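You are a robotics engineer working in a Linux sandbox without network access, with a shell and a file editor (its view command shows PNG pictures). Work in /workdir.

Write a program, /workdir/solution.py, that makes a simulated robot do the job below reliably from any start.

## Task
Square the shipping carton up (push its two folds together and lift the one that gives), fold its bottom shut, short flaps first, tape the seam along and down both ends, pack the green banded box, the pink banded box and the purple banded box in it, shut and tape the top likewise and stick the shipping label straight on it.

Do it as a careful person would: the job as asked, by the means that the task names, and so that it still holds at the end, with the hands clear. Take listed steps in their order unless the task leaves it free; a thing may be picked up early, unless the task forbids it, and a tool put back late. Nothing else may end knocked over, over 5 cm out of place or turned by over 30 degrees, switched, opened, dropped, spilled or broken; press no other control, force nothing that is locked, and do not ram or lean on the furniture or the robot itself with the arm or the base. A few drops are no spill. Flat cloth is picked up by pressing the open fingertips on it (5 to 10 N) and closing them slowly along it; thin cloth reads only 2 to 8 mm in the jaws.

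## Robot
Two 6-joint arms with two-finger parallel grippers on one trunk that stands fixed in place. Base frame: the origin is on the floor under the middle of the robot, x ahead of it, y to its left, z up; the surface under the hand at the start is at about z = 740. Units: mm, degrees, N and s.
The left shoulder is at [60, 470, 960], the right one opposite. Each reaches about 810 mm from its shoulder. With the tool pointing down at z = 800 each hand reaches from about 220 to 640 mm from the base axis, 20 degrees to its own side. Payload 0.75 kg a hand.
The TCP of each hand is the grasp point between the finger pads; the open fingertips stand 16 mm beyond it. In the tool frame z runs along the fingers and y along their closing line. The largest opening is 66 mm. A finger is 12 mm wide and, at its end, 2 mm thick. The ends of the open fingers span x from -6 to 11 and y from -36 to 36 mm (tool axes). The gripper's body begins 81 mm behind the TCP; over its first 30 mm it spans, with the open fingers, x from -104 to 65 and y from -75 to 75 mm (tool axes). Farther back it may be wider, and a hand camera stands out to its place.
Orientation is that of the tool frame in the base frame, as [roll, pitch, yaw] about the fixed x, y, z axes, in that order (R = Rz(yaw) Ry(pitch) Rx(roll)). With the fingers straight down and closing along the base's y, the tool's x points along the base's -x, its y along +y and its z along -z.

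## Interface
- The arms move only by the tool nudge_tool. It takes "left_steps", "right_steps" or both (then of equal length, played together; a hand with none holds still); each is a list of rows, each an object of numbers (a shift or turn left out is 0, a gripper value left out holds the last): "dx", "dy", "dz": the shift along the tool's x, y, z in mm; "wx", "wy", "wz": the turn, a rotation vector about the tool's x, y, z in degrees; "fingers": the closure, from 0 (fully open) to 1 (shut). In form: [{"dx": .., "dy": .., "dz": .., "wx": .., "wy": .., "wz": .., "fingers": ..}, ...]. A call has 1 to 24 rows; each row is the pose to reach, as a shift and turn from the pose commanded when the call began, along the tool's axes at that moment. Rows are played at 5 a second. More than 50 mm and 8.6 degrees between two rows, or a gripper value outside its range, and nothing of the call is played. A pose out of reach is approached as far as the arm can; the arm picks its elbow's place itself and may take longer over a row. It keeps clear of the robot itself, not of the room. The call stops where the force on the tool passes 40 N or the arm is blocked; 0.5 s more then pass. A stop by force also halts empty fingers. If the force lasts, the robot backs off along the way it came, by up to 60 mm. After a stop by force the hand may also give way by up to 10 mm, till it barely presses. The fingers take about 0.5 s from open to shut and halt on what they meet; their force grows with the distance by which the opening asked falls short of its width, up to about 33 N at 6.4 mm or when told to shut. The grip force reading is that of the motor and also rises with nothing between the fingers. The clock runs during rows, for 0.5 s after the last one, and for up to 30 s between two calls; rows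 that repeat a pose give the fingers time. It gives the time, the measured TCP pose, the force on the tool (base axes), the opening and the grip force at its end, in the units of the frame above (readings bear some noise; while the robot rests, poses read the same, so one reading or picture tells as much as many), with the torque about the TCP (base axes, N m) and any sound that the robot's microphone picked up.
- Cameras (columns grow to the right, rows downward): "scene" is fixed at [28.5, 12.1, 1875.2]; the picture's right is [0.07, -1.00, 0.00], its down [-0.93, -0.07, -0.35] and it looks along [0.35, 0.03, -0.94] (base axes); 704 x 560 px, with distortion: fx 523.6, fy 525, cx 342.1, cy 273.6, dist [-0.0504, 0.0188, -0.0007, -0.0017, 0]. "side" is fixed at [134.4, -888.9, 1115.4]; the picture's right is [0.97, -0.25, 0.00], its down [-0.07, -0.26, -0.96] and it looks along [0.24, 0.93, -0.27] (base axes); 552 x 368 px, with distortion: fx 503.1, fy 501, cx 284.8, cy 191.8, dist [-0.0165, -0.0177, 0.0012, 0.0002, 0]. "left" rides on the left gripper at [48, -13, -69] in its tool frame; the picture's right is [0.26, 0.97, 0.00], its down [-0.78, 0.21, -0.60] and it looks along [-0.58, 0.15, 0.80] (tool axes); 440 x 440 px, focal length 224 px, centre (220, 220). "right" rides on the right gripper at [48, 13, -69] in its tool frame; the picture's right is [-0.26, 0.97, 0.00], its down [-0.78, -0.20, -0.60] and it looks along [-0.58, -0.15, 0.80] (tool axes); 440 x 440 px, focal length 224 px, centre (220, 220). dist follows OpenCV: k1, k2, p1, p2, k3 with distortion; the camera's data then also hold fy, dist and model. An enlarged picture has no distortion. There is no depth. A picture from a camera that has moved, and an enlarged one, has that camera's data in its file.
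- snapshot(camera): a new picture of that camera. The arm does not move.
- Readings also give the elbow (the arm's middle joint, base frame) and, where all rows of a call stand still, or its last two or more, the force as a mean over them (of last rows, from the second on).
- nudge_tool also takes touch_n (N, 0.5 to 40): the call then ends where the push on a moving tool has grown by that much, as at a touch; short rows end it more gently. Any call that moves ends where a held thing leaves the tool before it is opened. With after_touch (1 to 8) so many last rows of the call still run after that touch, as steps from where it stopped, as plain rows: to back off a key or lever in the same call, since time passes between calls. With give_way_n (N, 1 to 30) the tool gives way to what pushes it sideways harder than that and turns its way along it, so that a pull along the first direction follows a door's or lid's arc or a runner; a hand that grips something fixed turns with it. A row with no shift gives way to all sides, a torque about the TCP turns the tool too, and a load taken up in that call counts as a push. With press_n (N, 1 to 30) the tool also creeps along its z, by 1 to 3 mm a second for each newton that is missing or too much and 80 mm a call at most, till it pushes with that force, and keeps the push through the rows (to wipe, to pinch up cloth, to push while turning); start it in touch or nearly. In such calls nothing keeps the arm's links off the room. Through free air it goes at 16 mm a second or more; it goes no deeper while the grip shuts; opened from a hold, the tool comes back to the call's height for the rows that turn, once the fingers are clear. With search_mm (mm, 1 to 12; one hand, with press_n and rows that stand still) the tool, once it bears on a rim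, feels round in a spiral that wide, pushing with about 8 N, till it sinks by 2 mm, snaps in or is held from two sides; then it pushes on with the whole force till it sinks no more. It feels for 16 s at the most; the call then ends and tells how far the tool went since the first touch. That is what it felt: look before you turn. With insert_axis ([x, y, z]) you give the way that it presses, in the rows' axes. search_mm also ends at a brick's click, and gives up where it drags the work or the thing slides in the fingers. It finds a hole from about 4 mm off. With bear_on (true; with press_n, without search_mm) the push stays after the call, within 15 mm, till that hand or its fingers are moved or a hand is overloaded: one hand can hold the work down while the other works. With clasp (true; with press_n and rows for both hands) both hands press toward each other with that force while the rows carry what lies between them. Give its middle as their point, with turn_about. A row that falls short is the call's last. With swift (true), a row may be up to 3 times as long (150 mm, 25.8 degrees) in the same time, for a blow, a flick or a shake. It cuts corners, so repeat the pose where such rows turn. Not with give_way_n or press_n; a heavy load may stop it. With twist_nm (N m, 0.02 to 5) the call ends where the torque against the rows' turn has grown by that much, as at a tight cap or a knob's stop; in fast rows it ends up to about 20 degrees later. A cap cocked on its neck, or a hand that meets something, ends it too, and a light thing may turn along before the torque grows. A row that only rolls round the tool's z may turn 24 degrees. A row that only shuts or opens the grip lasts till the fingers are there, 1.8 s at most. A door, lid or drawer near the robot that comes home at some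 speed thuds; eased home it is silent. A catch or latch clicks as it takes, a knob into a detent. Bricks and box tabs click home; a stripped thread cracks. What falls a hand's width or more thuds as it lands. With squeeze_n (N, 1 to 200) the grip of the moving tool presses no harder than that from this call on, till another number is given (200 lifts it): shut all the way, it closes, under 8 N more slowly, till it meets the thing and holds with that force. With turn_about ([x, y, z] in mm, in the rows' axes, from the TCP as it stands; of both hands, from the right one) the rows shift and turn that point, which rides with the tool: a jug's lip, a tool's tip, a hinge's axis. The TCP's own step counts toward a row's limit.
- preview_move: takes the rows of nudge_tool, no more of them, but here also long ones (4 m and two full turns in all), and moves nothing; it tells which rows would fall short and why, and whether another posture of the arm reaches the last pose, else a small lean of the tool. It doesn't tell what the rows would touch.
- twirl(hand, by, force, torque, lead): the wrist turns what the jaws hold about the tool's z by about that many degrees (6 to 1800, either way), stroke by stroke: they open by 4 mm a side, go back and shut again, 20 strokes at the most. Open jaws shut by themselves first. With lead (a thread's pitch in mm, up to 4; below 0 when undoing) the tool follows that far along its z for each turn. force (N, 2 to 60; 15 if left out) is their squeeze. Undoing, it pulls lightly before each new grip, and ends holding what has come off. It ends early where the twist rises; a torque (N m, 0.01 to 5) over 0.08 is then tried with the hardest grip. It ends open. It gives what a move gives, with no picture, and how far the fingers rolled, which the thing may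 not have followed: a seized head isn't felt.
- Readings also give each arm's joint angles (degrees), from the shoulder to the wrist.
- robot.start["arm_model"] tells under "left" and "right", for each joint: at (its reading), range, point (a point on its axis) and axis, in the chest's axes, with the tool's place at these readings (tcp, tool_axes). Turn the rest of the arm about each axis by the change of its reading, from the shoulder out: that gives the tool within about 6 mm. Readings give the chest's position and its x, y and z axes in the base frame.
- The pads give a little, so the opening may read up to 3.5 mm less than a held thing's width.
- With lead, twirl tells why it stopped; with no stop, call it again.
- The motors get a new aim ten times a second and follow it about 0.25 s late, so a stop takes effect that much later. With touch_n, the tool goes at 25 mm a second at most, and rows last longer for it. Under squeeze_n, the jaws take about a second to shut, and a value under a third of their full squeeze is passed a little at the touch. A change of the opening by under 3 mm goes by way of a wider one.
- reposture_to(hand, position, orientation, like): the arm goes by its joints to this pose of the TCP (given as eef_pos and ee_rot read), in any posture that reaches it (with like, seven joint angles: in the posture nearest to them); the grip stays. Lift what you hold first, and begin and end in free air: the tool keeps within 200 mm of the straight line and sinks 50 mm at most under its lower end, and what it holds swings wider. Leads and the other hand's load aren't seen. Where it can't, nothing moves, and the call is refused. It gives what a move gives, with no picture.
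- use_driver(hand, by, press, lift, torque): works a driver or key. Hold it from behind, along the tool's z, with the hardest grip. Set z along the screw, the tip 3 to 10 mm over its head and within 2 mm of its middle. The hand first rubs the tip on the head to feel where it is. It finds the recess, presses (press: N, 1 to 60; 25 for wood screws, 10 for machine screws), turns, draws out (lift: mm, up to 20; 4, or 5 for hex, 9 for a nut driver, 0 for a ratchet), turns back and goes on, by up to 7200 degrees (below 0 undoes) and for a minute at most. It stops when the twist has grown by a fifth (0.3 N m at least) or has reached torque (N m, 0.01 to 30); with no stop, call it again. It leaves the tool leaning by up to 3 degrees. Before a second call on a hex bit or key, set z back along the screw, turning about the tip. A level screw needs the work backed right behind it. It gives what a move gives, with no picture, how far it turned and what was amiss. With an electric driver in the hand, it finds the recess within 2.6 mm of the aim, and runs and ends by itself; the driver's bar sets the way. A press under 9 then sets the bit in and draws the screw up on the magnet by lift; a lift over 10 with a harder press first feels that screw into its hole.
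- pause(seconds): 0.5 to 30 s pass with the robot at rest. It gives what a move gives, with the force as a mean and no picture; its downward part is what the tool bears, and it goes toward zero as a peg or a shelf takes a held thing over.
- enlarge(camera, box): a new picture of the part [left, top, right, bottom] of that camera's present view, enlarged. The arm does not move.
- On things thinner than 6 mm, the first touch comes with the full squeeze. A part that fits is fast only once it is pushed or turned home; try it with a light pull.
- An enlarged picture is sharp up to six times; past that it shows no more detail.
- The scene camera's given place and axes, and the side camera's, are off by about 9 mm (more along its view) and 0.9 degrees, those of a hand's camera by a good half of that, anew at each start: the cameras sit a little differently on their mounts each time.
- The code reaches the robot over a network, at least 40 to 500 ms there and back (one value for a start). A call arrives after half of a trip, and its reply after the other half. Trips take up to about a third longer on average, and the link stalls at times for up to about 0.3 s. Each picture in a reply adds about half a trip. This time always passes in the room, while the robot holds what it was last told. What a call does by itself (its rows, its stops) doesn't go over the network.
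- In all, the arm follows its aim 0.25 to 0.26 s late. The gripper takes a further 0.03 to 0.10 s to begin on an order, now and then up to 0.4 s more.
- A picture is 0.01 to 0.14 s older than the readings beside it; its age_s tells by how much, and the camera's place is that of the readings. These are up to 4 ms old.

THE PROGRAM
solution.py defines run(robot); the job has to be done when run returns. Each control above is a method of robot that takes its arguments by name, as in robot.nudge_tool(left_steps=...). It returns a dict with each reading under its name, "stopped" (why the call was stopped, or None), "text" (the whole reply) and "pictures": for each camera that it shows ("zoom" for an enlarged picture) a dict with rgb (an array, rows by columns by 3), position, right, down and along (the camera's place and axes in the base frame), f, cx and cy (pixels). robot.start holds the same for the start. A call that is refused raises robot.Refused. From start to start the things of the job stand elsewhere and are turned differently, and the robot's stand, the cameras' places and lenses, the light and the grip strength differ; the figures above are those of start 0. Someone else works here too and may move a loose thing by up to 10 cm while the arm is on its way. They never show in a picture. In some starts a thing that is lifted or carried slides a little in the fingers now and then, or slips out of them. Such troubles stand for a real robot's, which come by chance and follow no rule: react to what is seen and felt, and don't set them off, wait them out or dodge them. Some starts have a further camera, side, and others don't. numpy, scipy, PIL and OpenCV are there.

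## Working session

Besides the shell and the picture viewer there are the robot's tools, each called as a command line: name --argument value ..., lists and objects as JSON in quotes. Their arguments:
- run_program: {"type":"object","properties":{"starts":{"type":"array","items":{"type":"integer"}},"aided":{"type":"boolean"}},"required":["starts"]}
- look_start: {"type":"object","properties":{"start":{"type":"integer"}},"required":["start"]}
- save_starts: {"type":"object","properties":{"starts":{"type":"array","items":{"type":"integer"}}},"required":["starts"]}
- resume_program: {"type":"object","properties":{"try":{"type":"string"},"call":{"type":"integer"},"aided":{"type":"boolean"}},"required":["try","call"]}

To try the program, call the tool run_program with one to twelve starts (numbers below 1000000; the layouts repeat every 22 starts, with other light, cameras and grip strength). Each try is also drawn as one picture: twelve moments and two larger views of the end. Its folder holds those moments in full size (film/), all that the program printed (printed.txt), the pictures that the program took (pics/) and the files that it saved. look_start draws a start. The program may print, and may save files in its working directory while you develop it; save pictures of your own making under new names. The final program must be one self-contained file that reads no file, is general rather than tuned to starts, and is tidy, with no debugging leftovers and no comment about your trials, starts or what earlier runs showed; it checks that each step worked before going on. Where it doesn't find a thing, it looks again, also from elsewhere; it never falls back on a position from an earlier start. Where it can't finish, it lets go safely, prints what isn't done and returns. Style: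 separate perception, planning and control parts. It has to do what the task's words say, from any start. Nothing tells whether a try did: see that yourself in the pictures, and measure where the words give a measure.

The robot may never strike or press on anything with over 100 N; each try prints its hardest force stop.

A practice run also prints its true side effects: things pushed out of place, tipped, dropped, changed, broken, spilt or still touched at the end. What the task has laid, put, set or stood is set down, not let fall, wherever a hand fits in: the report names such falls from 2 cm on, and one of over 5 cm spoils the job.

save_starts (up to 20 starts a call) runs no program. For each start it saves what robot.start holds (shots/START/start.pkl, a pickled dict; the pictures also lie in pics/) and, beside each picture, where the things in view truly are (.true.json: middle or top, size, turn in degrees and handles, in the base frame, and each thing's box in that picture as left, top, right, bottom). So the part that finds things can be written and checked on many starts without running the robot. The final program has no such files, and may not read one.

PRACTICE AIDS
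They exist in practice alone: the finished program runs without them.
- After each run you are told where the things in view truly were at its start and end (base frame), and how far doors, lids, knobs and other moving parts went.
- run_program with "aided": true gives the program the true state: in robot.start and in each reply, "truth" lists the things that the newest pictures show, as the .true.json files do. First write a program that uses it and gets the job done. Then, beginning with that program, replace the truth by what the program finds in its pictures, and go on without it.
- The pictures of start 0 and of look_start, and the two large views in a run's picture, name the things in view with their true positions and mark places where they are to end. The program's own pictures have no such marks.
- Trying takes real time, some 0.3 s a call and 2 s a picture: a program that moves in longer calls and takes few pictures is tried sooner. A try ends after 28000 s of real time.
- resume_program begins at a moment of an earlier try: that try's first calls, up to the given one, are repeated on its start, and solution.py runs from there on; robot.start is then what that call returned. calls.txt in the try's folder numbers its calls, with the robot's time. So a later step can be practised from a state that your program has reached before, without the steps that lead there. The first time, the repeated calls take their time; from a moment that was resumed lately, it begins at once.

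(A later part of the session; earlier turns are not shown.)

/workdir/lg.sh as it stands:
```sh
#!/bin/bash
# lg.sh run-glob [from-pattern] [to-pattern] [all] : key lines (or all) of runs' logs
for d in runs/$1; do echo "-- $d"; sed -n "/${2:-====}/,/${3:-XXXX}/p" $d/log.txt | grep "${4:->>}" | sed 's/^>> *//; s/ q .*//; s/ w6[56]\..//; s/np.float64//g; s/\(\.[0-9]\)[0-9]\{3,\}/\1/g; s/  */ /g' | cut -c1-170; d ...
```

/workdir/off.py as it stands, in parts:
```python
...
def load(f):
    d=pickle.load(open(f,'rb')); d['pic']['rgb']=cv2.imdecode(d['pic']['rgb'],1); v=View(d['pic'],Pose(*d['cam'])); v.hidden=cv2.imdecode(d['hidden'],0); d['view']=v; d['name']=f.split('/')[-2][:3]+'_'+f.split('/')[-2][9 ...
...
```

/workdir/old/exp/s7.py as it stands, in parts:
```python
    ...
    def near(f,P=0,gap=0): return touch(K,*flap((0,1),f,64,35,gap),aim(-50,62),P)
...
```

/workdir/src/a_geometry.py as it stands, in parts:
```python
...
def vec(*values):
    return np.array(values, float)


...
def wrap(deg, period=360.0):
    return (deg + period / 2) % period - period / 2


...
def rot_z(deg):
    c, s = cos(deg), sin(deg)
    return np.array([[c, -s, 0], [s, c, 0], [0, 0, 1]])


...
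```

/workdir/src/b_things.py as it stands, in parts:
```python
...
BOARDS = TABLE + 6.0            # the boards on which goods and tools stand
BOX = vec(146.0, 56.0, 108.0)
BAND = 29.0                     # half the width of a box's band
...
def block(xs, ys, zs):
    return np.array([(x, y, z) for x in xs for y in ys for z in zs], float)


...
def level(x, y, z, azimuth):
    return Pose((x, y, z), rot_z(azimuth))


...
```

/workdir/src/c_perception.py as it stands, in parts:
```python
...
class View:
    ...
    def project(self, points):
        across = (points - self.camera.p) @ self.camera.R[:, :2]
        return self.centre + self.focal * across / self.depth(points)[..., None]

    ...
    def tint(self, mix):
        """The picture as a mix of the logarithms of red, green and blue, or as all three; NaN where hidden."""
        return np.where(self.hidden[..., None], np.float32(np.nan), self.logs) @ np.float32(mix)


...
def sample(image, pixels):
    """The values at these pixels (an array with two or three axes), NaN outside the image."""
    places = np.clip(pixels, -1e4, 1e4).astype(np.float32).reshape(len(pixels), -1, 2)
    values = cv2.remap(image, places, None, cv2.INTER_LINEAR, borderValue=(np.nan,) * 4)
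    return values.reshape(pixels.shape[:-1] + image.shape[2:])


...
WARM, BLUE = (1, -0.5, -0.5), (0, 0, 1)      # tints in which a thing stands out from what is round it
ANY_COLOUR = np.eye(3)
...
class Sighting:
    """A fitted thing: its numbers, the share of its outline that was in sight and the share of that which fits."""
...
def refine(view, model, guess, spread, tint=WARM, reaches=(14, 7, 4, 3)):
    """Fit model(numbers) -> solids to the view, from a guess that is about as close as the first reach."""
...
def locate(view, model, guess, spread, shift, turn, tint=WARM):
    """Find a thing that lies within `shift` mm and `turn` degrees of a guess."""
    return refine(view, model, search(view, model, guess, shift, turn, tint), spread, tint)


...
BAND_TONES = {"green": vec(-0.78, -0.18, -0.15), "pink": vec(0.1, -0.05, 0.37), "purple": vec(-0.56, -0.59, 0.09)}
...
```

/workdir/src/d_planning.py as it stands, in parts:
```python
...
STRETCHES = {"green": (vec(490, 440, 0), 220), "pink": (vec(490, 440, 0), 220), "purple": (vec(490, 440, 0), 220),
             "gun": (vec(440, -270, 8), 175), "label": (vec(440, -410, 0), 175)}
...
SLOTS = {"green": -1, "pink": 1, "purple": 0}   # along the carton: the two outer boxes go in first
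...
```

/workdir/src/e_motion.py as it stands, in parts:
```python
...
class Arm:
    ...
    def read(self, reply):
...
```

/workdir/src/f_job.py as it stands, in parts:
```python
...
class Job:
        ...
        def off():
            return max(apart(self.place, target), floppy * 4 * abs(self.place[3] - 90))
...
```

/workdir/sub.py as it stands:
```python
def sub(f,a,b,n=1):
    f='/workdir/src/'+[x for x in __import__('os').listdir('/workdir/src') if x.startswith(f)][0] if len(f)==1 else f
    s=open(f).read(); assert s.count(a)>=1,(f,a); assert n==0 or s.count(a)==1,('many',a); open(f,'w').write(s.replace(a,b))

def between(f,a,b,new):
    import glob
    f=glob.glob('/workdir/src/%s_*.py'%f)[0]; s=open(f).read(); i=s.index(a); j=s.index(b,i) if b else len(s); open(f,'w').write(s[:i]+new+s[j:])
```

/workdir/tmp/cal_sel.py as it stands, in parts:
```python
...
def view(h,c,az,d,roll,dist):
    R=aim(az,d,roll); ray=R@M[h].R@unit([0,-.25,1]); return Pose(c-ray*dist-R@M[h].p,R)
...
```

```bash
cd /workdir && ./lg.sh 067_start50 '==== purple' '==== top' | head -40; for s in "47 163" "57 196" "52 69"; do set -- $s; grep -B5 -A4 "!! #$2" runs/067_start$1/log.txt | cut -c1-130; echo; done
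```

```text
-- runs/067_start50
==== purple #312 t676
#313 true [357.5 96.1 806.2] az 91.5 up [ 0 0 100] th 91 leB=90
seen [361.1 94. 91.7 91.2] 0.88 0.94
homed [527. 522.7 127.7] [528.6 518.9 127.8] 0.80 0.91
box width 54.1 32.7
#323 true [357.6 95.9 806.1] az 91.6 up [ 0 0 100] th 91 leB=90
seen [361. 93.7 91.7 91.4] 1.00 0.93
#325 true [357.5 96. 806.2] az 91.5 up [ 0 0 100] th 91 baB=90 frB=90 leB=90
seen [368.6 94.5 96.6 95.6] 0.46 0.81
SETBACK the carton has moved
held [-1.2 0.4 2.5 1.6 0. ] 0.45 0.89
#335 true [357.5 96.1 806.2] az 91.5 up [ 0 0 100] th 91 leB=90
seen [361. 93.9 91.7 91.3] 0.93 0.93
homed [528.6 518.9 127.8] [526.5 521.9 127. ] 0.75 0.88
box width 54.1 32.6
#346 true [357.6 95.9 806.1] az 91.6 up [ 0 0 100] th 91 leB=90
seen [361. 93.7 91.7 91.4] 1.00 0.94
#348 true [357.5 96. 806.2] az 91.6 up [ 0 0 100] th 91 baB=90
seen [368.7 94.4 96.4 95.5] 0.46 0.86
SETBACK the carton has moved
held [ 0.5 0.1 1.7 -0.7 0.1] 0.44 0.93
#358 true [357.5 96.1 806.2] az 91.5 up [ 0 0 100] th 91 leB=90
seen [361. 93.9 91.7 91.3] 0.92 0.95
homed [526.5 521.9 127. ] [525.2 521.9 127.2] 0.78 0.91
box width 54.1 32.6
#368 true [357.6 95.9 806.1] az 91.6 up [ 0 0 100] th 91 leB=90
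seen [361. 93.9 91.7 91.4] 1.00 0.94
#370 true [357.5 96. 806.3] az 91.5 up [ 0 0 100] th 91 baB=90 frB=90
seen [366.3 94.5 95.6 94.6] 0.47 0.89
held [-0.5 0.4 -1.1 0.5 0.1] 0.44 1.00
held [ 0.2 0.1 0.1 -0.5 -0.1] 0.43 0.95
down 135 [ 2.6 -0.2 1.5]
held [ 0. 0. -0. 0. 0.1] 0.43 0.95
down 85 [ 2.9 -0. 1.6]
held [-0.1 0.1 -0.3 0.5 0.1] 0.43 1.00
down 12 [ 2.4 -0.1 1.7]
held [ 0.2 0. -0.3 -0.3 0. ] 0.43 0.98
#386 true [357.5 96.1 806.2] az 91.5 up [ 0 0 100] th 91 leB=90
seen [361. 94. 91.6 91.3] 0.88 0.93
  #160 t414 l tip 330 -16 962 err 1.4 5.6 0.1 r1.5 F 2 0 13 w65.8 q 68 20 85 -27 49 56
>> top 4.945273636297429
  #161 t418 r tip 635 -181 952 err -1.0 2.4 -0.3 r0.4 F -19 -2 -1 w21.7 q 8 57 47 78 77 -36
  #162 t419 r tip 635 -181 952 err -0.2 1.8 0.1 r0.5 F -21 -2 -1 w21.7 q 8 57 46 78 77 -36
  #163 t421 r tip 622 -173 952 err -0.3 2.8 -27.6 r2.7 F -19 -3 0 w21.7 q 9 57 51 78 76 -38
>>   !! #163 ['stopped in row 3 (right hand): the force on the tool passed its limit at 40 N (the readings are from after the stop
  #164 t423 r tip 622 -173 952 err -3.8 3.0 -4.2 r1.1 F 28 1 -10 w22.0 q 10 53 54 79 75 -39
  #164 t423 l tip 330 -16 962 err -1.0 2.3 0.1 r1.2 F 0 -1 19 w65.0 q 69 20 85 -26 49 55
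     !! ['heard: rip']
  #165 t424 r tip 618 -171 952 err -0.9 -0.4 -1.1 r0.6 F 28 0 -9 w21.9 q 9 52 56 80 75 -40

     !! ['heard: rip']
  #195 t540 r tip 123 148 956 err 0.2 -0.9 3.6 r1.2 F -4 -4 0 w21.9 q 104 51 63 -87 79 28
     !! ['heard: rip']
>> tape 1 8 out -6 [-1.7  0.3  6.5] 21.9 rrr
  #196 t542 r tip 179 109 1139 err -63.9 43.9 -179.8 r38.2 F 3 -13 -2 w21.9 q 104 51 59 -81 78 28
>>   !! #196 ['stopped in row 8 (right hand): the force on the tool passed its limit at 40 N (the readings are from after the stop
  #197 t548 r tip 175 112 1131 err -5.7 3.9 12.0 r1.1 F -2 10 -7 w21.9 q 96 23 63 -59 66 28
  #197 t548 l tip 363 34 962 err 2.4 4.4 0.0 r1.3 F -3 3 17 w0.1 q 40 19 96 53 53 -91
  #198 t550 r tip 193 100 1173 err -7.5 3.1 13.7 r1.3 F 0 7 -10 w21.9 q 92 19 59 -49 64 25
  #198 t550 l tip 363 34 962 err 2.5 4.3 -0.1 r1.4 F -2 3 17 w0.1 q 40 19 96 53 53 -91

  #67 t131 l tip 306 245 765 err -0.6 0.1 3.8 r0.4 F 2 -1 4 w0.0 q 42 19 124 3 37 -42
  #67 t131 r tip 342 -184 765 err -0.9 0.3 1.4 r0.2 F 1 0 4 w0.1 q 41 25 117 16 32 -75
  #68 t132 l tip 306 245 765 err 1.7 -0.7 0.5 r0.3 F -6 6 4 w0.0 q 42 20 123 2 37 -41
  #69 t134 l tip 306 244 741 err 1.5 0.5 0.5 r0.3 F -4 2 1 w0.0 q 42 24 123 2 33 -41
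  #69 t134 r tip 341 -183 743 err 1.2 1.9 6.7 r0.7 F 3 3 0 w0.1 q 41 28 116 19 30 -77
>>   !! #69 ['stopped in row 4 (right hand): the force on the tool passed its limit at 40 N (the readings are from after the stop)
  #70 t136 l tip 306 244 741 err 1.8 0.4 0.5 r0.8 F 8 -4 2 w0.0 q 42 24 124 3 32 -42
  #70 t136 r tip 341 -183 743 err 1.3 1.7 6.4 r0.5 F -1 -2 31 w0.1 q 42 28 117 18 29 -76
  #71 t137 l tip 306 244 742 err -0.7 1.3 -0.0 r0.3 F 6 -4 -4 w0.0 q 42 24 124 3 32 -42
  #71 t137 r tip 341 -183 750 err 0.1 0.4 0.2 r0.6 F 5 6 3 w0.1 q 42 27 117 17 30 -76
```

```bash
cd /workdir && cat > tmp/t2.py <<'E'
exec(open('/workdir/off.py').read())
log=lambda *a:None
D=[]
for f in sorted(glob.glob('runs/06[237]*/view_*.pkl')):
    d=pickle.load(open(f,'rb'))
    if d['stage'] in SLOTS and d['kind']=='hand' and d['args'][0]=='left' and d['arms']['left'][2]>48:
        D.append(f)
print(len(D)); pickle.dump(D,open('tmp/boxviews.pkl','wb'))
d=load(D[0]); print(d['T'])
E
python3 tmp/t2.py; grep -n "STRETCHES" -A6 src/d_planning.py | head -30; grep -n "def eased" -A16 src/d_planning.py; grep -n "def apart" -A5 src/*.py
```

```text
311
{'carton': {'name': 'shipping carton', 'centre': [445.0, 87.0, 806.0], 'size': [240.0, 129.0, 4.0], 'yaw': -90.0, 'tilt': 90, 'foot_top_z': [742.0, 871.0]}, 'goods board': {'name': 'goods board', 'centre': [356.0, 431.0, 743.0], 'size': [190.0, 300.0, 6.0], 'yaw': 170.0, 'tilt': 0, 'foot_top_z': [740.0, 746.0]}, 'left bottom flap': {'name': 'shipping carton left bottom flap', 'centre': [360.0, 168.0, 746.0], 'handles': [[333.0, 135.0, 745.0]], 'moves': 'turns', 'axis': [-1.0, 0.01, 0.0], 'pivot': [361.0, 210.0, 746.0], 'now': 89.9, 'shut_open': [90.0, 0.0]}, 'label': {'name': 'shipping label', 'centre': [399.0, -409.0, 821.0], 'size': [76.0, 114.0,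 0.0], 'yaw': -91.0, 'tilt': 0, 'foot_top_z': [820.0, 822.0]}, 'right wall': {'name': 'shipping carton right wall', 'centre': [359.0, -34.0, 806.0], 'moves': 'turns', 'axis': [0.0, 0.0, -1.0], 'pivot': [442.0, -33.0, 806.0], 'now': 90.4, 'shut_open': [90.0, 0.0]}, 'purple banded box': {'name': 'purple banded box', 'centre': [339.0, 333.0, 800.0], 'size': [146.0, 56.0, 108.0], 'yaw': 172.0, 'tilt': 0, 'foot_top_z': [746.0, 854.0]}, 'green banded box': {'name': 'green banded box', 'centre': [373.0, 530.0, 800.0], 'size': [146.0, 56.0, 108.0], 'yaw': 168.0, 'tilt': 0, 'foot_top_z': [746.0, 854.0]}, 'red tape gun': {'name': 'red tape gun', 'centre': [402.0, -264.0, 775.0], 'size': [307.0, 125.0, 58.0], 'yaw': 4.0, 'tilt': 0, 'foot_top_z': [746.0, 804.0], 'handles': [[310.0, -288.0, 775.0]]}, 'pink banded box': {'name': 'pink banded box', 'centre': [356.0, 431.0, 800.0], 'size': [146.0, 56.0, 108.0], 'yaw': 170.0, 'tilt': 0, 'foot_top_z': [746.0, 854.0]}, 'tape gun board': {'name': 'tape gun board', 'centre': [416.0, -340.0, 743.0], 'size': [290.0, 350.0, 6.0], 'yaw': -91.0, 'tilt': 0, 'foot_top_z': [740.0, 746.0]}, 'front top flap': {'name': 'shipping carton front top flap', 'centre': [446.0, 87.0, 913.0], 'handles': [[446.0, 87.0, 946.0]], 'moves': 'turns', 'axis': [-0.01, -1.0, 0.0], 'pivot': [445.0, 87.0, 871.0], 'now': -1.3, 'shut_open': [90.0, 0.0]}, 'right top flap': {'name': 'shipping carton right top flap', 'centre': [360.0, -34.0, 909.0], 'handles': [[360.0, -34.0, 943.0]], 'moves': 'turns', 'axis': [-1.0, 0.01, 0.0], 'pivot': [360.0, -34.0, 867.0], 'now': -0.0, 'shut_open': [90.0, 0.0]}, 'inside': {'name': 'shipping carton inside', 'top': [360.0, 87.0, 748.0], 'size': [228.0, 153.0], 'yaw': -90.0}, 'left top flap': {'name': 'shipping carton left top flap', 'centre':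 [361.0, 210.0, 909.0], 'handles': [[361.0, 210.0, 943.0]], 'moves': 'turns', 'axis': [1.0, -0.01, 0.0], 'pivot': [361.0, 210.0, 867.0], 'now': -0.0, 'shut_open': [90.0, 0.0]}, 'label feeder': {'name': 'label feeder', 'centre': [425.0, -410.0, 783.0], 'size': [120.0, 118.0, 75.0], 'yaw': -91.0, 'tilt': 0, 'foot_top_z': [746.0, 821.0]}, 'left wall': {'name': 'shipping carton left wall', 'centre': [361.0, 210.0, 806.0], 'moves': 'turns', 'axis': [0.0, 0.0, -1.0], 'pivot': [278.0, 209.0, 806.0], 'now': 90.4, 'shut_open': [90.0, 0.0]}}
23:STRETCHES = {"green": (vec(490, 440, 0), 220), "pink": (vec(490, 440, 0), 220), "purple": (vec(490, 440, 0), 220),
24-             "gun": (vec(440, -270, 8), 175), "label": (vec(440, -410, 0), 175)}
25-# The tool's azimuth, pitch and roll, and the camera's distance, for the views that calibrate each arm
26-CALIBRATION_VIEWS = {
27-    "left": ((-100, 30, -150, 340), (-80, 30, 180, 340), (-160, 105, -150, 270), (0, 60, -60, 340),
28-             (20, 30, 180, 340), (-20, 30, 180, 340), (100, 105, -90, 270), (-120, 75, -30, 270)),
29-    "right": ((120, 60, 60, 340), (80, 60, -90, 340), (0, 45, 150, 270), (20, 30, 180, 340),
42:def eased(hand, pose):
43-    """A pose, leant toward the shoulder about the fingertips as far as it takes to leave the elbow bent."""
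44-    axis = unit(np.cross(pose.p - SHOULDER[hand], Z))
45-    for lean in range(0, 40, 2):
46-        leant = pose.turned(from_rotvec(axis * lean), pose @ (Z * TIP))
47-        if np.linalg.norm(leant @ (Z * -WRIST) - SHOULDER[hand]) < 575:
48-            break
49-    return leant
50-
51-
52-def touch(frame, point, normal, R, force=0.0, width=0.0):
53-    """The shut fingertips, or one of the open ones, pressing on a point of a face (all given in a frame)."""
54-    contact = vec(4.5, width / 2 + 1 if width else 0, TIP)
55-    clear = np.abs(R.T @ normal) @ vec(6.5, 1 if width else 2, 0)
56-    return Stop(frame @ Pose(point + normal * clear - R @ contact, R), closure(width), -frame.R @ normal * force, contact)
57-
58-
src/a_geometry.py:53:def apart(a, b):
src/a_geometry.py-54-    """How far two places (x, y, azimuth) differ, as the shift of a point 150 mm from their middle."""
src/a_geometry.py-55-    return np.linalg.norm(a[:2] - b[:2]) + 150 * abs(np.radians(wrap(a[2] - b[2], 180)))
src/a_geometry.py-56-
src/a_geometry.py-57-
src/a_geometry.py-58-def rot_x(deg):
```

```bash
cd /workdir && cat > tmp/t3.py <<'E'
exec(open('/workdir/off.py').read())
import warnings; warnings.simplefilter('ignore')
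log=lambda *a:None
F=pickle.load(open('tmp/boxviews.pkl','rb'))
H=[]
for f in F:
    d=pickle.load(open(f,'rb'))
    if d['arms']['left'][2]>62 and d['stage']+' banded box' in d['T']: H.append(load(f))
print(len(H))
def spot2(view, colour, guess, shift, turn, step, dim=0.8):
    offsets = np.arange(-shift, shift + 1, step)
    grid = block(offsets, offsets, (0,))
    spots = block((-69,-51,-33,-25,0,25,33,51,69), (-23, 23), (0,))
    tones = np.outer(np.abs(spots[:, 0]) < BAND, BAND_TONES[colour])
    logs = view.tint(ANY_COLOUR)
    best = (np.inf, None)
    for angle in guess[2] + np.arange(-turn, turn + 1, 6):
        seen = sample(logs, view.project(level(*guess[:2], BOARDS + BOX[2], angle) @ spots + grid[:, None])) - tones
        brown = np.nansum(seen, axis=1, keepdims=True) / np.maximum(np.isfinite(seen).sum(axis=1, keepdims=True), 1)
        errors = seen - brown
        errors -= dim * errors.mean(axis=2, keepdims=True)
        costs = np.nan_to_num(np.linalg.norm(errors, axis=2), nan=0.2).mean(axis=1) + np.maximum(0.4 - brown[:, 0] @ WARM, 0)
        if costs.min() < best[0]:
            best = (costs.min(), vec(*(guess[:2] + grid[costs.argmin(), :2]), angle))
    return best[::-1]
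rng=np.random.default_rng(0)
for d in H:
    t=d['T'][d['stage']+' banded box']; tr=vec(*t['centre'][:2],t['yaw'])
    g=tr+rng.uniform(-1,1,3)*(15,15,3); R=rot_z(tr[2])[:2,:2]
    o=[]
    def e(x): return np.r_[(x[:2]-tr[:2])@R,wrap(x[2]-tr[2],180)].round(0).astype(int)
    s=locate(d['view'], box_model, g, (10, 10, 3), 21, 4, ANY_COLOUR); o+=['old',e(s.numbers),'%.2f'%s.fitting]
    g2,u=spot2(d['view'],d['stage'],g,42,12,4); o+=['spot',e(g2),'%.2f'%u]
    for k in (0,.25):
        s=refine(d['view'], box_model, g2, (10, 10, 5), np.eye(3)-k, (7, 4, 3)); o+=[e(s.numbers),'%.2f'%s.fitting]
    print(d['name'],d['stage'][:2],*o)
E
OMP_NUM_THREADS=1 python3 tmp/t3.py | sed 's/  */ /g; s/\[ /[/g'
```

```text
64
062_30#238 gr old [5 -7 1] 1.00 spot [7 -6 3] 0.12 [5 -7 1] 1.00 [5 -8 1] 0.95
062_30#268 pi old [4 -8 0] 0.97 spot [6 -7 2] 0.13 [4 -8 1] 0.97 [4 -8 0] 1.00
062_30#296 pu old [3 -7 1] 0.97 spot [4 -8 0] 0.12 [3 -8 1] 1.00 [3 -8 0] 0.99
062_42#244 gr old [-3 2 0] 0.92 spot [-1 5 3] 0.10 [-3 2 0] 0.90 [-3 2 0] 0.88
062_42#272 pi old [-3 1 0] 0.98 spot [0 3 1] 0.11 [-3 1 0] 0.96 [-2 1 0] 1.00
062_42#298 pu old [-3 1 0] 0.89 spot [-3 4 0] 0.10 [-3 1 0] 0.89 [-3 1 0] 0.89
062_54#239 gr old [4 -1 0] 0.78 spot [5 3 3] 0.11 [4 -1 1] 0.80 [4 -1 1] 0.88
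062_54#271 pi old [3 -2 1] 0.85 spot [3 0 1] 0.11 [3 -2 1] 0.84 [3 -2 1] 1.00
062_54#299 pu old [2 -2 0] 0.99 spot [3 1 3] 0.12 [2 -2 1] 0.99 [2 -2 1] 1.00
063_44#332 gr old [-4 7 0] 0.98 spot [-4 12 1] 0.15 [-4 9 0] 0.95 [-4 9 1] 0.84
063_44#365 pi old [-2 7 -1] 0.75 spot [0 4 -2] 0.14 [-2 7 -1] 0.71 [-2 7 -1] 0.72
063_44#396 pu old [-2 8 -1] 0.91 spot [-2 9 -1] 0.15 [-2 8 -1] 0.89 [-2 8 -1] 0.96
063_45#278 gr old [-33 13 0] 0.72 spot [-1 10 -3] 0.11 [-1 13 0] 1.00 [-1 12 -1] 0.95
063_45#307 pi old [0 12 0] 0.89 spot [0 14 -1] 0.10 [0 12 0] 0.92 [0 12 0] 1.00
063_45#336 pu old [3 13 0] 0.89 spot [1 9 -1] 0.10 [1 13 -1] 0.88 [1 12 -1] 0.89
063_46#241 gr old [11 2 0] 0.97 spot [11 -3 1] 0.18 [11 2 -1] 1.00 [12 2 0] 0.87
063_46#272 pi old [12 1 0] 0.99 spot [-46 -7 8] 0.15 [-45 -5 8] 0.55 [-43 -5 8] 0.41
063_46#303 pu old [11 2 -1] 0.99 spot [11 -4 3] 0.18 [12 1 0] 0.99 [12 1 1] 0.95
063_48#245 gr old [3 -3 0] 0.89 spot [1 -5 0] 0.11 [3 -3 0] 0.90 [3 -3 0] 0.80
063_48#274 pi old [3 -3 0] 0.94 spot [3 -2 -3] 0.12 [3 -3 0] 0.96 [3 -3 0] 0.98
063_48#304 pu old [3 -3 0] 0.94 spot [2 -3 -2] 0.12 [1 -3 0] 0.89 [1 -3 0] 0.89
063_49#257 gr old [2 -5 -1] 0.96 spot [2 -5 1] 0.13 [2 -5 -1] 0.94 [3 -5 -1] 0.99
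063_49#289 pi old [2 -5 -1] 1.00 spot [1 -8 -1] 0.13 [2 -5 -1] 1.00 [2 -5 -1] 1.00
063_49#319 pu old [2 -5 0] 0.99 spot [1 -12 3] 0.12 [1 -5 0] 0.97 [1 -5 0] 0.97
067_47#256 gr old [1 3 0] 0.90 spot [6 11 6] 0.18 [1 3 0] 0.90 [0 12 8] 0.37
067_47#289 pi old [0 3 0] 0.90 spot [3 37 -3] 0.20 [1 34 -3] 0.34 [1 34 -3] 0.27
067_47#320 pu old [-3 3 0] 0.93 spot [-2 5 -4] 0.22 [-3 3 0] 0.93 [-3 3 0] 0.90
067_50#257 gr old [6 1 0] 0.89 spot [5 -1 2] 0.15 [6 1 0] 0.93 [6 1 0] 0.89
067_50#285 pi old [6 1 0] 1.00 spot [4 1 -5] 0.15 [6 2 -1] 0.99 [6 1 -1] 1.00
067_50#315 pu old [5 0 -1] 0.90 spot [4 -4 1] 0.15 [5 0 -1] 0.93 [5 0 -1] 0.89
067_50#337 pu old [6 1 0] 0.88 spot [2 -3 3] 0.14 [4 1 0] 0.93 [4 1 0] 0.93
067_50#360 pu old [6 1 0] 0.90 spot [3 -1 3] 0.14 [6 1 0] 0.89 [6 1 0] 0.89
067_52#255 gr old [3 -3 1] 0.93 spot [4 1 2] 0.14 [3 -3 0] 0.93 [3 -3 1] 0.89
067_52#286 pi old [4 -4 1] 0.93 spot [5 -1 4] 0.14 [4 -4 1] 0.93 [3 -4 1] 1.00
067_52#317 pu old [2 -4 1] 0.91 spot [2 -7 -1] 0.13 [2 -4 0] 0.94 [2 -4 0] 0.85
067_52#328 pu old [1 -4 0] 1.00 spot [1 -4 3] 0.16 [1 -4 0] 1.00 [1 -4 0] 0.88
067_53#242 gr old [-9 3 -1] 1.00 spot [-9 6 1] 0.10 [-9 4 -1] 1.00 [-10 3 -1] 1.00
067_53#273 pi old [-9 6 0] 0.95 spot [-8 7 -3] 0.10 [-9 5 -1] 0.93 [-8 5 -1] 1.00
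067_53#300 pu old [-9 5 1] 0.96 spot [-10 5 -3] 0.10 [-9 4 -1] 1.00 [-9 4 -1] 1.00
067_55#247 gr old [-1 7 -1] 0.94 spot [-2 12 -3] 0.12 [-1 7 0] 0.99 [-2 7 0] 0.87
067_55#273 pi old [-2 7 0] 0.93 spot [-2 11 -3] 0.14 [-2 7 0] 0.95 [-2 7 -1] 1.00
067_55#300 pu old [-1 6 0] 0.99 spot [-2 8 -2] 0.15 [-1 6 0] 0.99 [-1 6 0] 0.98
067_56#247 gr old [-26 1 1] 0.76 spot [-2 -1 -2] 0.12 [-2 1 0] 0.88 [-2 1 0] 0.89
067_56#249 gr old [-2 2 1] 1.00 spot [-2 5 0] 0.11 [-2 1 0] 1.00 [-2 1 0] 1.00
067_56#251 gr old [-38 1 -2] 0.72 spot [-1 -4 -1] 0.15 [-2 1 0] 1.00 [-2 1 0] 1.00
067_56#282 gr old [-19 1 0] 0.76 spot [-1 5 1] 0.15 [-3 1 0] 1.00 [-3 1 0] 1.00
067_56#325 gr old [-15 21 -4] 0.00 spot [-18 51 -12] 0.60 [-18 51 -12] 0.00 [-18 51 -12] 0.00
067_56#331 gr old [3 21 -6] 0.00 spot [0 50 -14] 0.60 [0 50 -14] 0.00 [0 50 -14] 0.00
067_56#364 pi old [-5 1 1] 0.90 spot [-5 5 3] 0.12 [-3 1 1] 0.89 [-3 1 1] 0.89
067_56#395 pu old [10 24 -2] 0.00 spot [31 46 -10] 0.60 [31 46 -10] 0.00 [31 46 -10] 0.00
067_56#401 pu old [35 26 -7] 0.00 spot [55 48 -15] 0.60 [55 48 -15] 0.00 [55 48 -15] 0.00
067_56#403 pu old [15 28 -3] 0.00 spot [36 50 -11] 0.60 [36 50 -11] 0.00 [36 50 -11] 0.00
067_56#411 pu old [7 32 -2] 0.00 spot [27 54 -10] 0.60 [27 54 -10] 0.00 [27 54 -10] 0.00
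067_56#417 pu old [33 26 -4] 0.00 spot [54 47 -12] 0.60 [54 47 -12] 0.00 [54 47 -12] 0.00
067_56#419 pu old [21 7 -2] 0.00 spot [41 29 -10] 0.60 [41 29 -10] 0.00 [41 29 -10] 0.00
067_56#427 pu old [26 29 -2] 0.00 spot [46 51 -10] 0.60 [46 51 -10] 0.00 [46 51 -10] 0.00
067_56#433 pu old [9 21 -5] 0.00 spot [29 43 -13] 0.60 [29 43 -13] 0.00 [29 43 -13] 0.00
067_56#435 pu old [5 27 -6] 0.00 spot [25 48 -14] 0.60 [25 48 -14] 0.00 [25 48 -14] 0.00
067_57#253 gr old [-12 3 0] 0.86 spot [-11 8 1] 0.15 [-12 3 0] 0.87 [-12 3 0] 0.87
067_57#284 pi old [-10 2 0] 0.87 spot [-11 4 1] 0.16 [-10 2 0] 0.87 [-10 2 0] 0.96
067_57#313 pu old [-10 3 0] 1.00 spot [-9 6 4] 0.17 [-10 3 0] 1.00 [-10 3 0] 0.98
067_58#239 gr old [2 -4 0] 0.83 spot [1 -3 -2] 0.13 [2 -5 0] 0.80 [3 -4 0] 0.87
067_58#265 pi old [2 -4 0] 0.98 spot [3 -7 0] 0.15 [2 -4 0] 0.99 [2 -5 0] 1.00
067_58#292 pu old [2 -4 0] 0.96 spot [1 0 0] 0.17 [2 -4 0] 1.00 [2 -4 0] 0.94
```

```bash
cd /workdir && cat > tmp/e.py <<'E'
from sub import sub, between
between('c', 'def spot_box(', 'class HandShot', '''def unlikeness(logs, view, colour, place, grid):
    """How unlike the top of the box with this band the picture is at a place, for each shift of a grid."""
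    spots = block((-67, -35, -23, 0, 23, 35, 67), (-22, 22), (0,))
    seen = sample(logs, view.project(level(*place[:2], BOARDS + BOX[2], place[2]) @ spots + grid[:, None]))
    seen = seen - np.outer(np.abs(spots[:, 0]) < BAND, BAND_TONES[colour])
    brown = np.nansum(seen, axis=1) / np.maximum(np.isfinite(seen).sum(axis=1), 1)
    errors = seen - brown[:, None]
    errors -= 0.7 * errors.mean(axis=2, keepdims=True)                  # shadows count for little
    return np.nan_to_num(np.linalg.norm(errors, axis=2), nan=0.25).mean(axis=1) + np.maximum(0.4 - brown @ WARM, 0)


def spot_box(view, colour, near, shift):
    """Search a wide stretch of a view for the box with this band."""
    offsets = np.arange(-shift, shift + 1, 5.0)
    grid, logs, angles = block(offsets, offsets, (0,)), view.tint(ANY_COLOUR), range(0, 180, 6)
    costs = np.array([unlikeness(logs, view, colour, (*near[:2], angle), grid) for angle in angles])
    turn, spot = np.unravel_index(costs.argmin(), costs.shape)
    guess = vec(*near[:2] + grid[spot, :2], angles[turn])
    log('>>     unlike %s %.2f' % (colour, costs.min()))
    return refine(view, box_model, guess, (10, 10, 5), ANY_COLOUR, (6, 4, 3)) if costs.min() < 0.13 else Sighting(guess, 0, 0)


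def locate_box(view, colour, guess, shift, turn):
    """Measure a box from close by. Shadows and the band's edges can pass for its ends, so its colours decide."""
    first, logs = locate(view, box_model, guess, (10, 10, 3), shift / 2, turn / 3, ANY_COLOUR).numbers, view.tint(ANY_COLOUR)
    fits = [refine(view, box_model, first + rot_z(first[2]) @ X * along, (10, 10, 3), ANY_COLOUR, (7, 4, 3))
            for along in range(-44, 45, 11)]
    costs = [unlikeness(logs, view, colour, seen.numbers, np.zeros((1, 3)))[0] for seen in fits]
    cost, best = min(zip(costs, fits), key=lambda pair: 2 * pair[0] - pair[1].fitting)
    log('>>     unlike %s %.2f' % (colour, cost))
    return best if cost < 0.28 else Sighting(guess, 0, 0)


def locate_thing(view, name, guess, shift, turn):
    """Find the gun, the label or the box with a band of this colour within `shift` mm and `turn` degrees of a guess."""
    if name in BAND_TONES:
        return locate_box(view, name, guess, shift, turn) if shift < BOX[1] else spot_box(view, name, guess, shift)
    model, tint = (gun_model, WARM) if name == "gun" else (label_model, BLUE)
    return locate(view, model, guess, (20, 20, 5), shift, turn, tint)


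''')
E
cat sub.py; PYTHONPATH=. python3 tmp/e.py; cat > tmp/t3.py <<'E'
exec(open('/workdir/off.py').read())
U=[]
log=lambda *a:U.append(a[0].split()[-1])
F=pickle.load(open('tmp/boxviews.pkl','rb'))
H=[]
for f in F:
    d=pickle.load(open(f,'rb'))
    if d['arms']['left'][2]>62 and d['stage']+' banded box' in d['T'] and not ('start56' in f and int(f[-7:-4])>320): H.append(load(f))
rng=np.random.default_rng(1)
for d in H:
    t=d['T'][d['stage']+' banded box']; tr=vec(*t['centre'][:2],t['yaw']); R=rot_z(tr[2])[:2,:2]
    o=[]
    def e(x): return np.r_[(x[:2]-tr[:2])@R,wrap(x[2]-tr[2],180)].round(0).astype(int)
    for k in range(3):
        g=tr+rng.uniform(-1,1,3)*(20,20,3); t0=time.time()
        s=locate_thing(d['view'],d['stage'],g,42,12); o+=[e(s.numbers),'%.2f'%s.fitting,U[-1]]
    t1=time.time()-t0
    for c in SLOTS:
        if c!=d['stage']: locate_thing(d['view'],c,tr,42,12); o+=[U[-1]]
    print(d['name'],d['stage'][:2],*o,'%.1fs'%t1)
E
OMP_NUM_THREADS=1 python3 tmp/t3.py | sed 's/  */ /g; s/\[ /[/g'
```

```text
def sub(f,a,b,n=1):
    f='/workdir/src/'+[x for x in __import__('os').listdir('/workdir/src') if x.startswith(f)][0] if len(f)==1 else f
    s=open(f).read(); assert s.count(a)>=1,(f,a); assert n==0 or s.count(a)==1,('many',a); open(f,'w').write(s.replace(a,b))

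def between(f,a,b,new):
    import glob
    f=glob.glob('/workdir/src/%s_*.py'%f)[0]; s=open(f).read(); i=s.index(a); j=s.index(b,i) if b else len(s); open(f,'w').write(s[:i]+new+s[j:])
062_30#238 gr [5 -7 0] 1.00 0.15 [5 -7 1] 1.00 0.15 [5 -7 0] 1.00 0.15 0.53 0.33 0.4s
062_30#268 pi [4 -8 0] 0.97 0.17 [4 -8 0] 0.97 0.17 [4 -8 1] 0.97 0.17 0.28 0.17 0.4s
062_30#296 pu [3 -8 1] 1.00 0.17 [3 -8 1] 1.00 0.17 [3 -8 1] 1.00 0.17 0.29 0.31 0.4s
062_42#244 gr [-2 2 0] 1.00 0.16 [-3 2 0] 0.95 0.16 [-2 2 0] 1.00 0.16 0.44 0.30 0.4s
062_42#272 pi [-3 1 0] 0.99 0.14 [-3 1 0] 0.96 0.14 [-3 1 0] 0.96 0.14 0.31 0.22 0.4s
062_42#298 pu [-3 1 0] 0.89 0.13 [-3 1 0] 0.89 0.13 [-3 1 0] 0.90 0.13 0.27 0.22 0.4s
062_54#239 gr [7 -1 1] 0.85 0.15 [7 -1 1] 0.85 0.15 [7 -1 1] 0.85 0.15 0.48 0.32 0.4s
062_54#271 pi [3 -2 1] 0.83 0.14 [3 -2 1] 0.83 0.14 [3 -2 1] 0.83 0.14 0.30 0.20 0.3s
062_54#299 pu [2 -2 1] 0.99 0.16 [2 -2 1] 0.99 0.16 [2 -2 1] 0.99 0.16 0.28 0.27 0.4s
063_44#332 gr [-4 7 -1] 0.93 0.20 [-4 7 -1] 0.93 0.20 [-4 7 -1] 0.94 0.20 0.46 0.33 0.4s
063_44#365 pi [-2 10 0] 0.71 0.20 [-2 7 -1] 0.75 0.20 [-2 7 -1] 0.75 0.20 0.34 0.28 0.4s
063_44#396 pu [-2 8 -1] 0.89 0.20 [-2 8 -1] 0.89 0.20 [-2 8 -1] 0.89 0.20 0.30 0.21 0.4s
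063_45#278 gr [-1 13 0] 1.00 0.13 [-1 13 0] 1.00 0.13 [-1 13 0] 1.00 0.13 0.50 0.35 0.4s
063_45#307 pi [0 12 0] 0.89 0.14 [0 12 0] 0.90 0.14 [0 12 0] 0.89 0.14 0.32 0.24 0.3s
063_45#336 pu [3 13 -1] 0.89 0.16 [1 13 -1] 0.88 0.15 [1 13 -1] 0.88 0.15 0.28 0.27 0.3s
063_46#241 gr [11 3 -1] 1.00 0.27 [11 3 -1] 1.00 0.27 [11 3 -1] 1.00 0.27 0.52 0.32 0.3s
063_46#272 pi [12 2 0] 0.97 0.25 [12 2 -1] 0.97 0.25 [12 2 -1] 0.97 0.25 0.30 0.24 0.4s
063_46#303 pu [12 1 0] 0.99 0.27 [12 1 -1] 0.99 0.27 [12 1 -1] 0.99 0.27 0.36 0.35 0.4s
063_48#245 gr [3 -3 0] 0.90 0.14 [3 -3 0] 0.85 0.14 [3 -3 -1] 0.91 0.14 0.47 0.32 0.4s
063_48#274 pi [3 -3 0] 0.94 0.16 [3 -3 0] 0.95 0.16 [3 -3 0] 0.94 0.16 0.33 0.24 0.4s
063_48#304 pu [1 -3 0] 0.89 0.17 [1 -3 0] 0.89 0.17 [1 -3 0] 0.89 0.17 0.29 0.21 0.4s
063_49#257 gr [2 -5 -1] 0.94 0.18 [2 -5 -1] 0.94 0.18 [2 -5 -1] 0.94 0.18 0.48 0.31 0.4s
063_49#289 pi [2 -5 -1] 0.99 0.17 [2 -5 -1] 1.00 0.17 [2 -5 -1] 0.99 0.17 0.29 0.21 0.4s
063_49#319 pu [2 -5 -1] 1.00 0.16 [2 -5 -1] 1.00 0.16 [2 -5 -1] 1.00 0.16 0.28 0.27 0.5s
067_47#256 gr [-8 21 1] 0.00 0.30 [-14 0 3] 0.00 0.29 [4 13 -2] 0.00 0.30 0.68 0.51 0.4s
067_47#289 pi [-11 -6 -2] 0.00 0.29 [-8 21 -2] 0.00 0.29 [-2 -1 3] 0.00 0.29 0.30 0.30 0.4s
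067_47#320 pu [6 -21 1] 0.00 0.31 [13 -18 -3] 0.00 0.31 [-1 16 -2] 0.00 0.31 0.33 0.49 0.4s
067_50#257 gr [6 1 -1] 0.90 0.20 [6 1 0] 0.88 0.20 [6 1 -1] 0.91 0.20 0.50 0.34 0.4s
067_50#285 pi [6 1 0] 1.00 0.20 [6 2 -1] 0.99 0.20 [6 2 -1] 0.99 0.20 0.32 0.24 0.3s
067_50#315 pu [5 0 -1] 0.91 0.21 [5 0 -1] 0.93 0.21 [5 0 -1] 0.91 0.21 0.32 0.31 0.3s
067_50#337 pu [6 1 0] 0.95 0.22 [6 1 0] 0.91 0.23 [6 1 0] 0.96 0.23 0.27 0.32 0.3s
067_50#360 pu [6 1 0] 0.89 0.21 [6 1 0] 0.90 0.21 [6 1 0] 0.90 0.21 0.27 0.31 0.4s
067_52#255 gr [3 -3 0] 0.93 0.18 [3 -3 0] 0.91 0.18 [3 -3 0] 0.90 0.18 0.53 0.33 0.4s
067_52#286 pi [4 -4 0] 0.93 0.20 [4 -4 0] 0.93 0.20 [4 -4 0] 0.95 0.20 0.29 0.18 0.4s
067_52#317 pu [2 -4 1] 0.93 0.18 [2 -4 1] 0.93 0.18 [2 -4 1] 0.93 0.18 0.25 0.32 0.4s
067_52#328 pu [1 -4 0] 1.00 0.22 [1 -4 0] 1.00 0.22 [1 -4 0] 1.00 0.22 0.34 0.31 0.4s
067_53#242 gr [-9 3 -1] 1.00 0.14 [-9 4 -1] 1.00 0.14 [-9 4 -1] 1.00 0.14 0.45 0.27 0.4s
067_53#273 pi [-9 5 -1] 0.94 0.16 [-9 6 0] 0.95 0.16 [-9 6 -1] 0.93 0.16 0.30 0.18 0.4s
067_53#300 pu [-9 4 -1] 1.00 0.14 [-9 4 -1] 1.00 0.14 [-9 4 -1] 1.00 0.14 0.30 0.27 0.4s
067_55#247 gr [0 6 0] 0.91 0.18 [0 7 0] 0.94 0.18 [0 7 0] 0.93 0.18 0.49 0.35 0.4s
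067_55#273 pi [-2 7 0] 0.93 0.19 [-2 7 0] 0.93 0.19 [-2 7 0] 0.93 0.19 0.34 0.27 0.4s
067_55#300 pu [-1 6 0] 0.99 0.20 [-1 6 0] 0.99 0.20 [-1 6 0] 0.99 0.20 0.30 0.24 0.4s
067_56#247 gr [-4 1 1] 0.87 0.15 [-3 5 4] 0.70 0.16 [-2 1 0] 0.88 0.16 0.47 0.32 0.4s
067_56#249 gr [-2 1 0] 1.00 0.15 [-2 1 0] 1.00 0.15 [-2 1 0] 1.00 0.15 0.43 0.30 0.4s
067_56#251 gr [-2 1 0] 1.00 0.20 [-2 1 0] 1.00 0.20 [-2 1 0] 1.00 0.20 0.39 0.29 0.3s
067_56#282 gr [-3 1 0] 0.98 0.20 [-3 1 0] 1.00 0.20 [-3 1 0] 1.00 0.20 0.22 0.26 0.4s
067_57#253 gr [-12 3 0] 0.83 0.23 [-12 3 0] 0.83 0.23 [-12 3 0] 0.83 0.23 0.45 0.31 0.4s
067_57#284 pi [-10 2 0] 0.86 0.23 [-10 2 0] 0.86 0.23 [-10 2 0] 0.86 0.23 0.34 0.23 0.4s
067_57#313 pu [-10 3 0] 1.00 0.23 [-10 3 0] 1.00 0.23 [-10 3 0] 1.00 0.23 0.35 0.30 0.3s
067_58#239 gr [2 -5 0] 0.80 0.19 [2 -5 0] 0.80 0.19 [2 -5 0] 0.79 0.19 0.52 0.38 0.3s
067_58#265 pi [2 -4 0] 0.99 0.21 [2 -4 0] 0.99 0.21 [2 -4 0] 0.99 0.21 0.35 0.28 0.4s
067_58#292 pu [2 -4 0] 0.98 0.24 [2 -4 0] 0.98 0.24 [2 -4 0] 0.99 0.24 0.32 0.27 0.4s
```

```bash
cd /workdir && cat > tmp/e.py <<'E'
from sub import sub, between
between('c', 'def unlikeness(', 'def spot_box(', '''def unlikeness(logs, view, colour, place, grid):
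    """How unlike the top of the box with this band the picture is at a place, for each shift of a grid."""
    spots = block((-67, -35, -23, 0, 23, 35, 67), (-22, 22), (0,))
    seen = sample(logs, view.project(level(*place[:2], BOARDS + BOX[2], place[2]) @ spots + grid[:, None]))
    costs = []
    for vividness in (1.0, 1.6):                                        # cameras differ in it
        plain = seen - np.outer(np.abs(spots[:, 0]) < BAND, BAND_TONES[colour] * vividness)
        brown = np.nansum(plain, axis=1) / np.maximum(np.isfinite(plain).sum(axis=1), 1)
        errors = plain - brown[:, None]
        errors -= 0.7 * errors.mean(axis=2, keepdims=True)              # shadows count for little
        costs.append(np.nan_to_num(np.linalg.norm(errors, axis=2) / vividness, nan=0.15).mean(axis=1)
                     + np.maximum(0.4 - brown @ WARM, 0))
    return np.minimum(*costs)


''')
sub('c', '''    cost, best = min(zip(costs, fits), key=lambda pair: 2 * pair[0] - pair[1].fitting)
    log('>>     unlike %s %.2f' % (colour, cost))
    return best if cost < 0.28 else Sighting(guess, 0, 0)
''','''    cost, best = min(zip(costs, fits), key=lambda pair: 3 * pair[0] - pair[1].fitting)
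    log('>>     unlike %s %.2f' % (colour, cost))
    return best
''')
E
PYTHONPATH=. python3 tmp/e.py;  OMP_NUM_THREADS=1 python3 tmp/t3.py | sed 's/  */ /g; s/\[ /[/g' | grep '_4[467]\|_5[67]'
cat > tmp/t4.py <<'E'
exec(open('/workdir/off.py').read())
U=[]
log=lambda *a:U.append(a[0].split()[-1])
for f in sorted(glob.glob('runs/06[237]*/view_*.pkl')):
    d=pickle.load(open(f,'rb'))
    if d['kind']=='scene' and d['args'][1]==320 and d['args'][0][1]>0:
        d=load(f); o=[]; t0=time.time()
        for c in SLOTS:
            s=locate_thing(d['view'],c,*STRETCHES[c],48); t=d['T'].get(c+' banded box')
            o+=[U[-1],'%.2f'%s.fitting,(s.numbers[:2]-t['centre'][:2]).round().astype(int) if t else None]
        print(d['name'],*o,'%.1fs'%(time.time()-t0))
E
OMP_NUM_THREADS=1 python3 tmp/t4.py | sed 's/  */ /g; s/\[ /[/g'
```

```text
063_44#332 gr [-4 7 -1] 0.93 0.17 [-4 7 -1] 0.93 0.17 [-4 7 -1] 0.94 0.17 0.35 0.25 0.4s
063_44#365 pi [-2 10 0] 0.71 0.14 [-2 7 -1] 0.75 0.14 [-2 7 -1] 0.75 0.14 0.28 0.24 0.3s
063_44#396 pu [-2 8 -1] 0.89 0.17 [-2 8 -1] 0.89 0.17 [-2 8 -1] 0.89 0.17 0.23 0.12 0.4s
063_46#241 gr [11 3 -1] 1.00 0.17 [11 3 -1] 1.00 0.17 [11 3 -1] 1.00 0.17 0.37 0.21 0.4s
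063_46#272 pi [12 2 0] 0.97 0.17 [12 2 -1] 0.97 0.16 [12 2 -1] 0.97 0.16 0.21 0.19 0.5s
063_46#303 pu [12 1 0] 0.99 0.16 [12 1 -1] 0.99 0.16 [12 1 -1] 0.99 0.16 0.24 0.22 0.4s
067_47#256 gr [1 3 0] 0.90 0.20 [-2 3 0] 0.88 0.20 [1 3 0] 0.90 0.20 0.53 0.30 0.3s
067_47#289 pi [0 3 0] 0.89 0.19 [0 3 0] 0.90 0.19 [0 3 0] 0.90 0.19 0.22 0.23 0.4s
067_47#320 pu [-3 3 0] 0.93 0.20 [-3 3 0] 0.93 0.20 [-3 3 0] 0.92 0.20 0.24 0.32 0.4s
067_56#247 gr [-2 1 0] 0.88 0.14 [-3 5 4] 0.70 0.14 [-2 1 0] 0.88 0.14 0.36 0.23 0.4s
067_56#249 gr [-2 1 0] 1.00 0.11 [-2 1 0] 1.00 0.11 [-2 1 0] 1.00 0.11 0.33 0.21 0.3s
067_56#251 gr [-2 1 0] 1.00 0.15 [-2 1 0] 1.00 0.15 [-2 1 0] 1.00 0.15 0.28 0.21 0.4s
067_56#282 gr [-3 1 0] 0.98 0.14 [-3 1 0] 1.00 0.14 [-3 1 0] 1.00 0.14 0.13 0.19 0.2s
067_57#253 gr [-12 3 0] 0.83 0.16 [-12 3 0] 0.83 0.17 [-12 3 0] 0.83 0.17 0.31 0.24 0.4s
067_57#284 pi [-10 2 0] 0.86 0.15 [-10 2 0] 0.86 0.15 [-10 2 0] 0.86 0.15 0.27 0.21 0.3s
067_57#313 pu [-10 3 0] 1.00 0.16 [-10 3 0] 1.00 0.16 [-10 3 0] 1.00 0.16 0.26 0.18 0.3s
062_30#040 0.01 0.98 [-4 10] 0.01 0.99 [-4 10] 0.01 0.96 [-3 9] 4.6s
062_42#040 0.01 0.91 [0 0] 0.01 0.97 [1 0] 0.03 0.91 [1 1] 3.9s
062_54#040 0.03 0.91 [1 9] 0.01 0.99 [2 8] 0.01 0.92 [1 6] 4.7s
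063_44#040 0.02 0.91 [7 -1] 0.01 1.00 [8 -1] 0.01 0.94 [9 -1] 5.0s
063_45#040 0.02 0.91 [10 -2] 0.02 0.98 [10 -2] 0.01 0.91 [10 -3] 4.1s
063_46#040 0.02 0.99 [10 1] 0.01 0.99 [11 2] 0.01 0.95 [11 2] 4.4s
063_47#040 0.02 1.00 [3 -1] 0.01 0.98 [3 0] 0.02 0.95 [2 -1] 4.0s
063_48#040 0.03 0.91 [7 0] 0.01 1.00 [6 1] 0.01 0.91 [6 2] 4.0s
063_49#040 0.02 1.00 [-5 0] 0.01 0.97 [-4 0] 0.01 1.00 [-4 0] 5.0s
063_50#040 0.02 1.00 [3 -2] 0.01 0.99 [4 -1] 0.02 1.00 [4 -1] 5.3s
063_51#040 0.03 0.80 [-4 5] 0.01 1.00 [-3 5] 0.02 0.92 [-4 6] 4.8s
067_47#040 0.02 1.00 [4 -1] 0.01 0.98 [4 0] 0.02 0.98 [2 -1] 3.9s
067_50#040 0.02 1.00 [2 -1] 0.01 0.99 [3 0] 0.02 1.00 [3 0] 4.6s
067_52#040 0.01 0.99 [0 9] 0.01 0.95 [0 8] 0.01 0.96 [-1 7] 5.3s
067_53#040 0.01 0.91 [8 -2] 0.01 0.92 [7 -3] 0.01 0.91 [7 -3] 4.8s
067_55#037 0.04 0.91 [-4 1] 0.01 0.96 [-4 0] 0.01 0.91 [-5 1] 5.0s
067_56#040 0.02 0.89 [3 1] 0.01 1.00 [5 2] 0.01 0.92 [5 2] 4.8s
067_56#328 0.17 0.00 [33 -147] 0.01 0.99 [4 2] 0.01 0.91 [5 2] 4.8s
067_56#398 0.15 0.00 [33 -147] 0.18 0.00 [-80 62] 0.19 0.00 [-76 249] 4.5s
067_56#414 0.15 0.00 [28 -152] 0.17 0.00 [-80 57] 0.19 0.00 [-81 254] 4.4s
067_56#430 0.16 0.00 [33 -147] 0.18 0.00 [-80 62] 0.19 0.00 [-81 304] 5.0s
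067_57#040 0.03 0.97 [4 -5] 0.01 0.98 [4 -4] 0.01 0.98 [3 -4] 4.6s
067_58#040 0.02 0.91 [6 1] 0.01 0.95 [5 1] 0.01 0.91 [4 1] 4.9s
```

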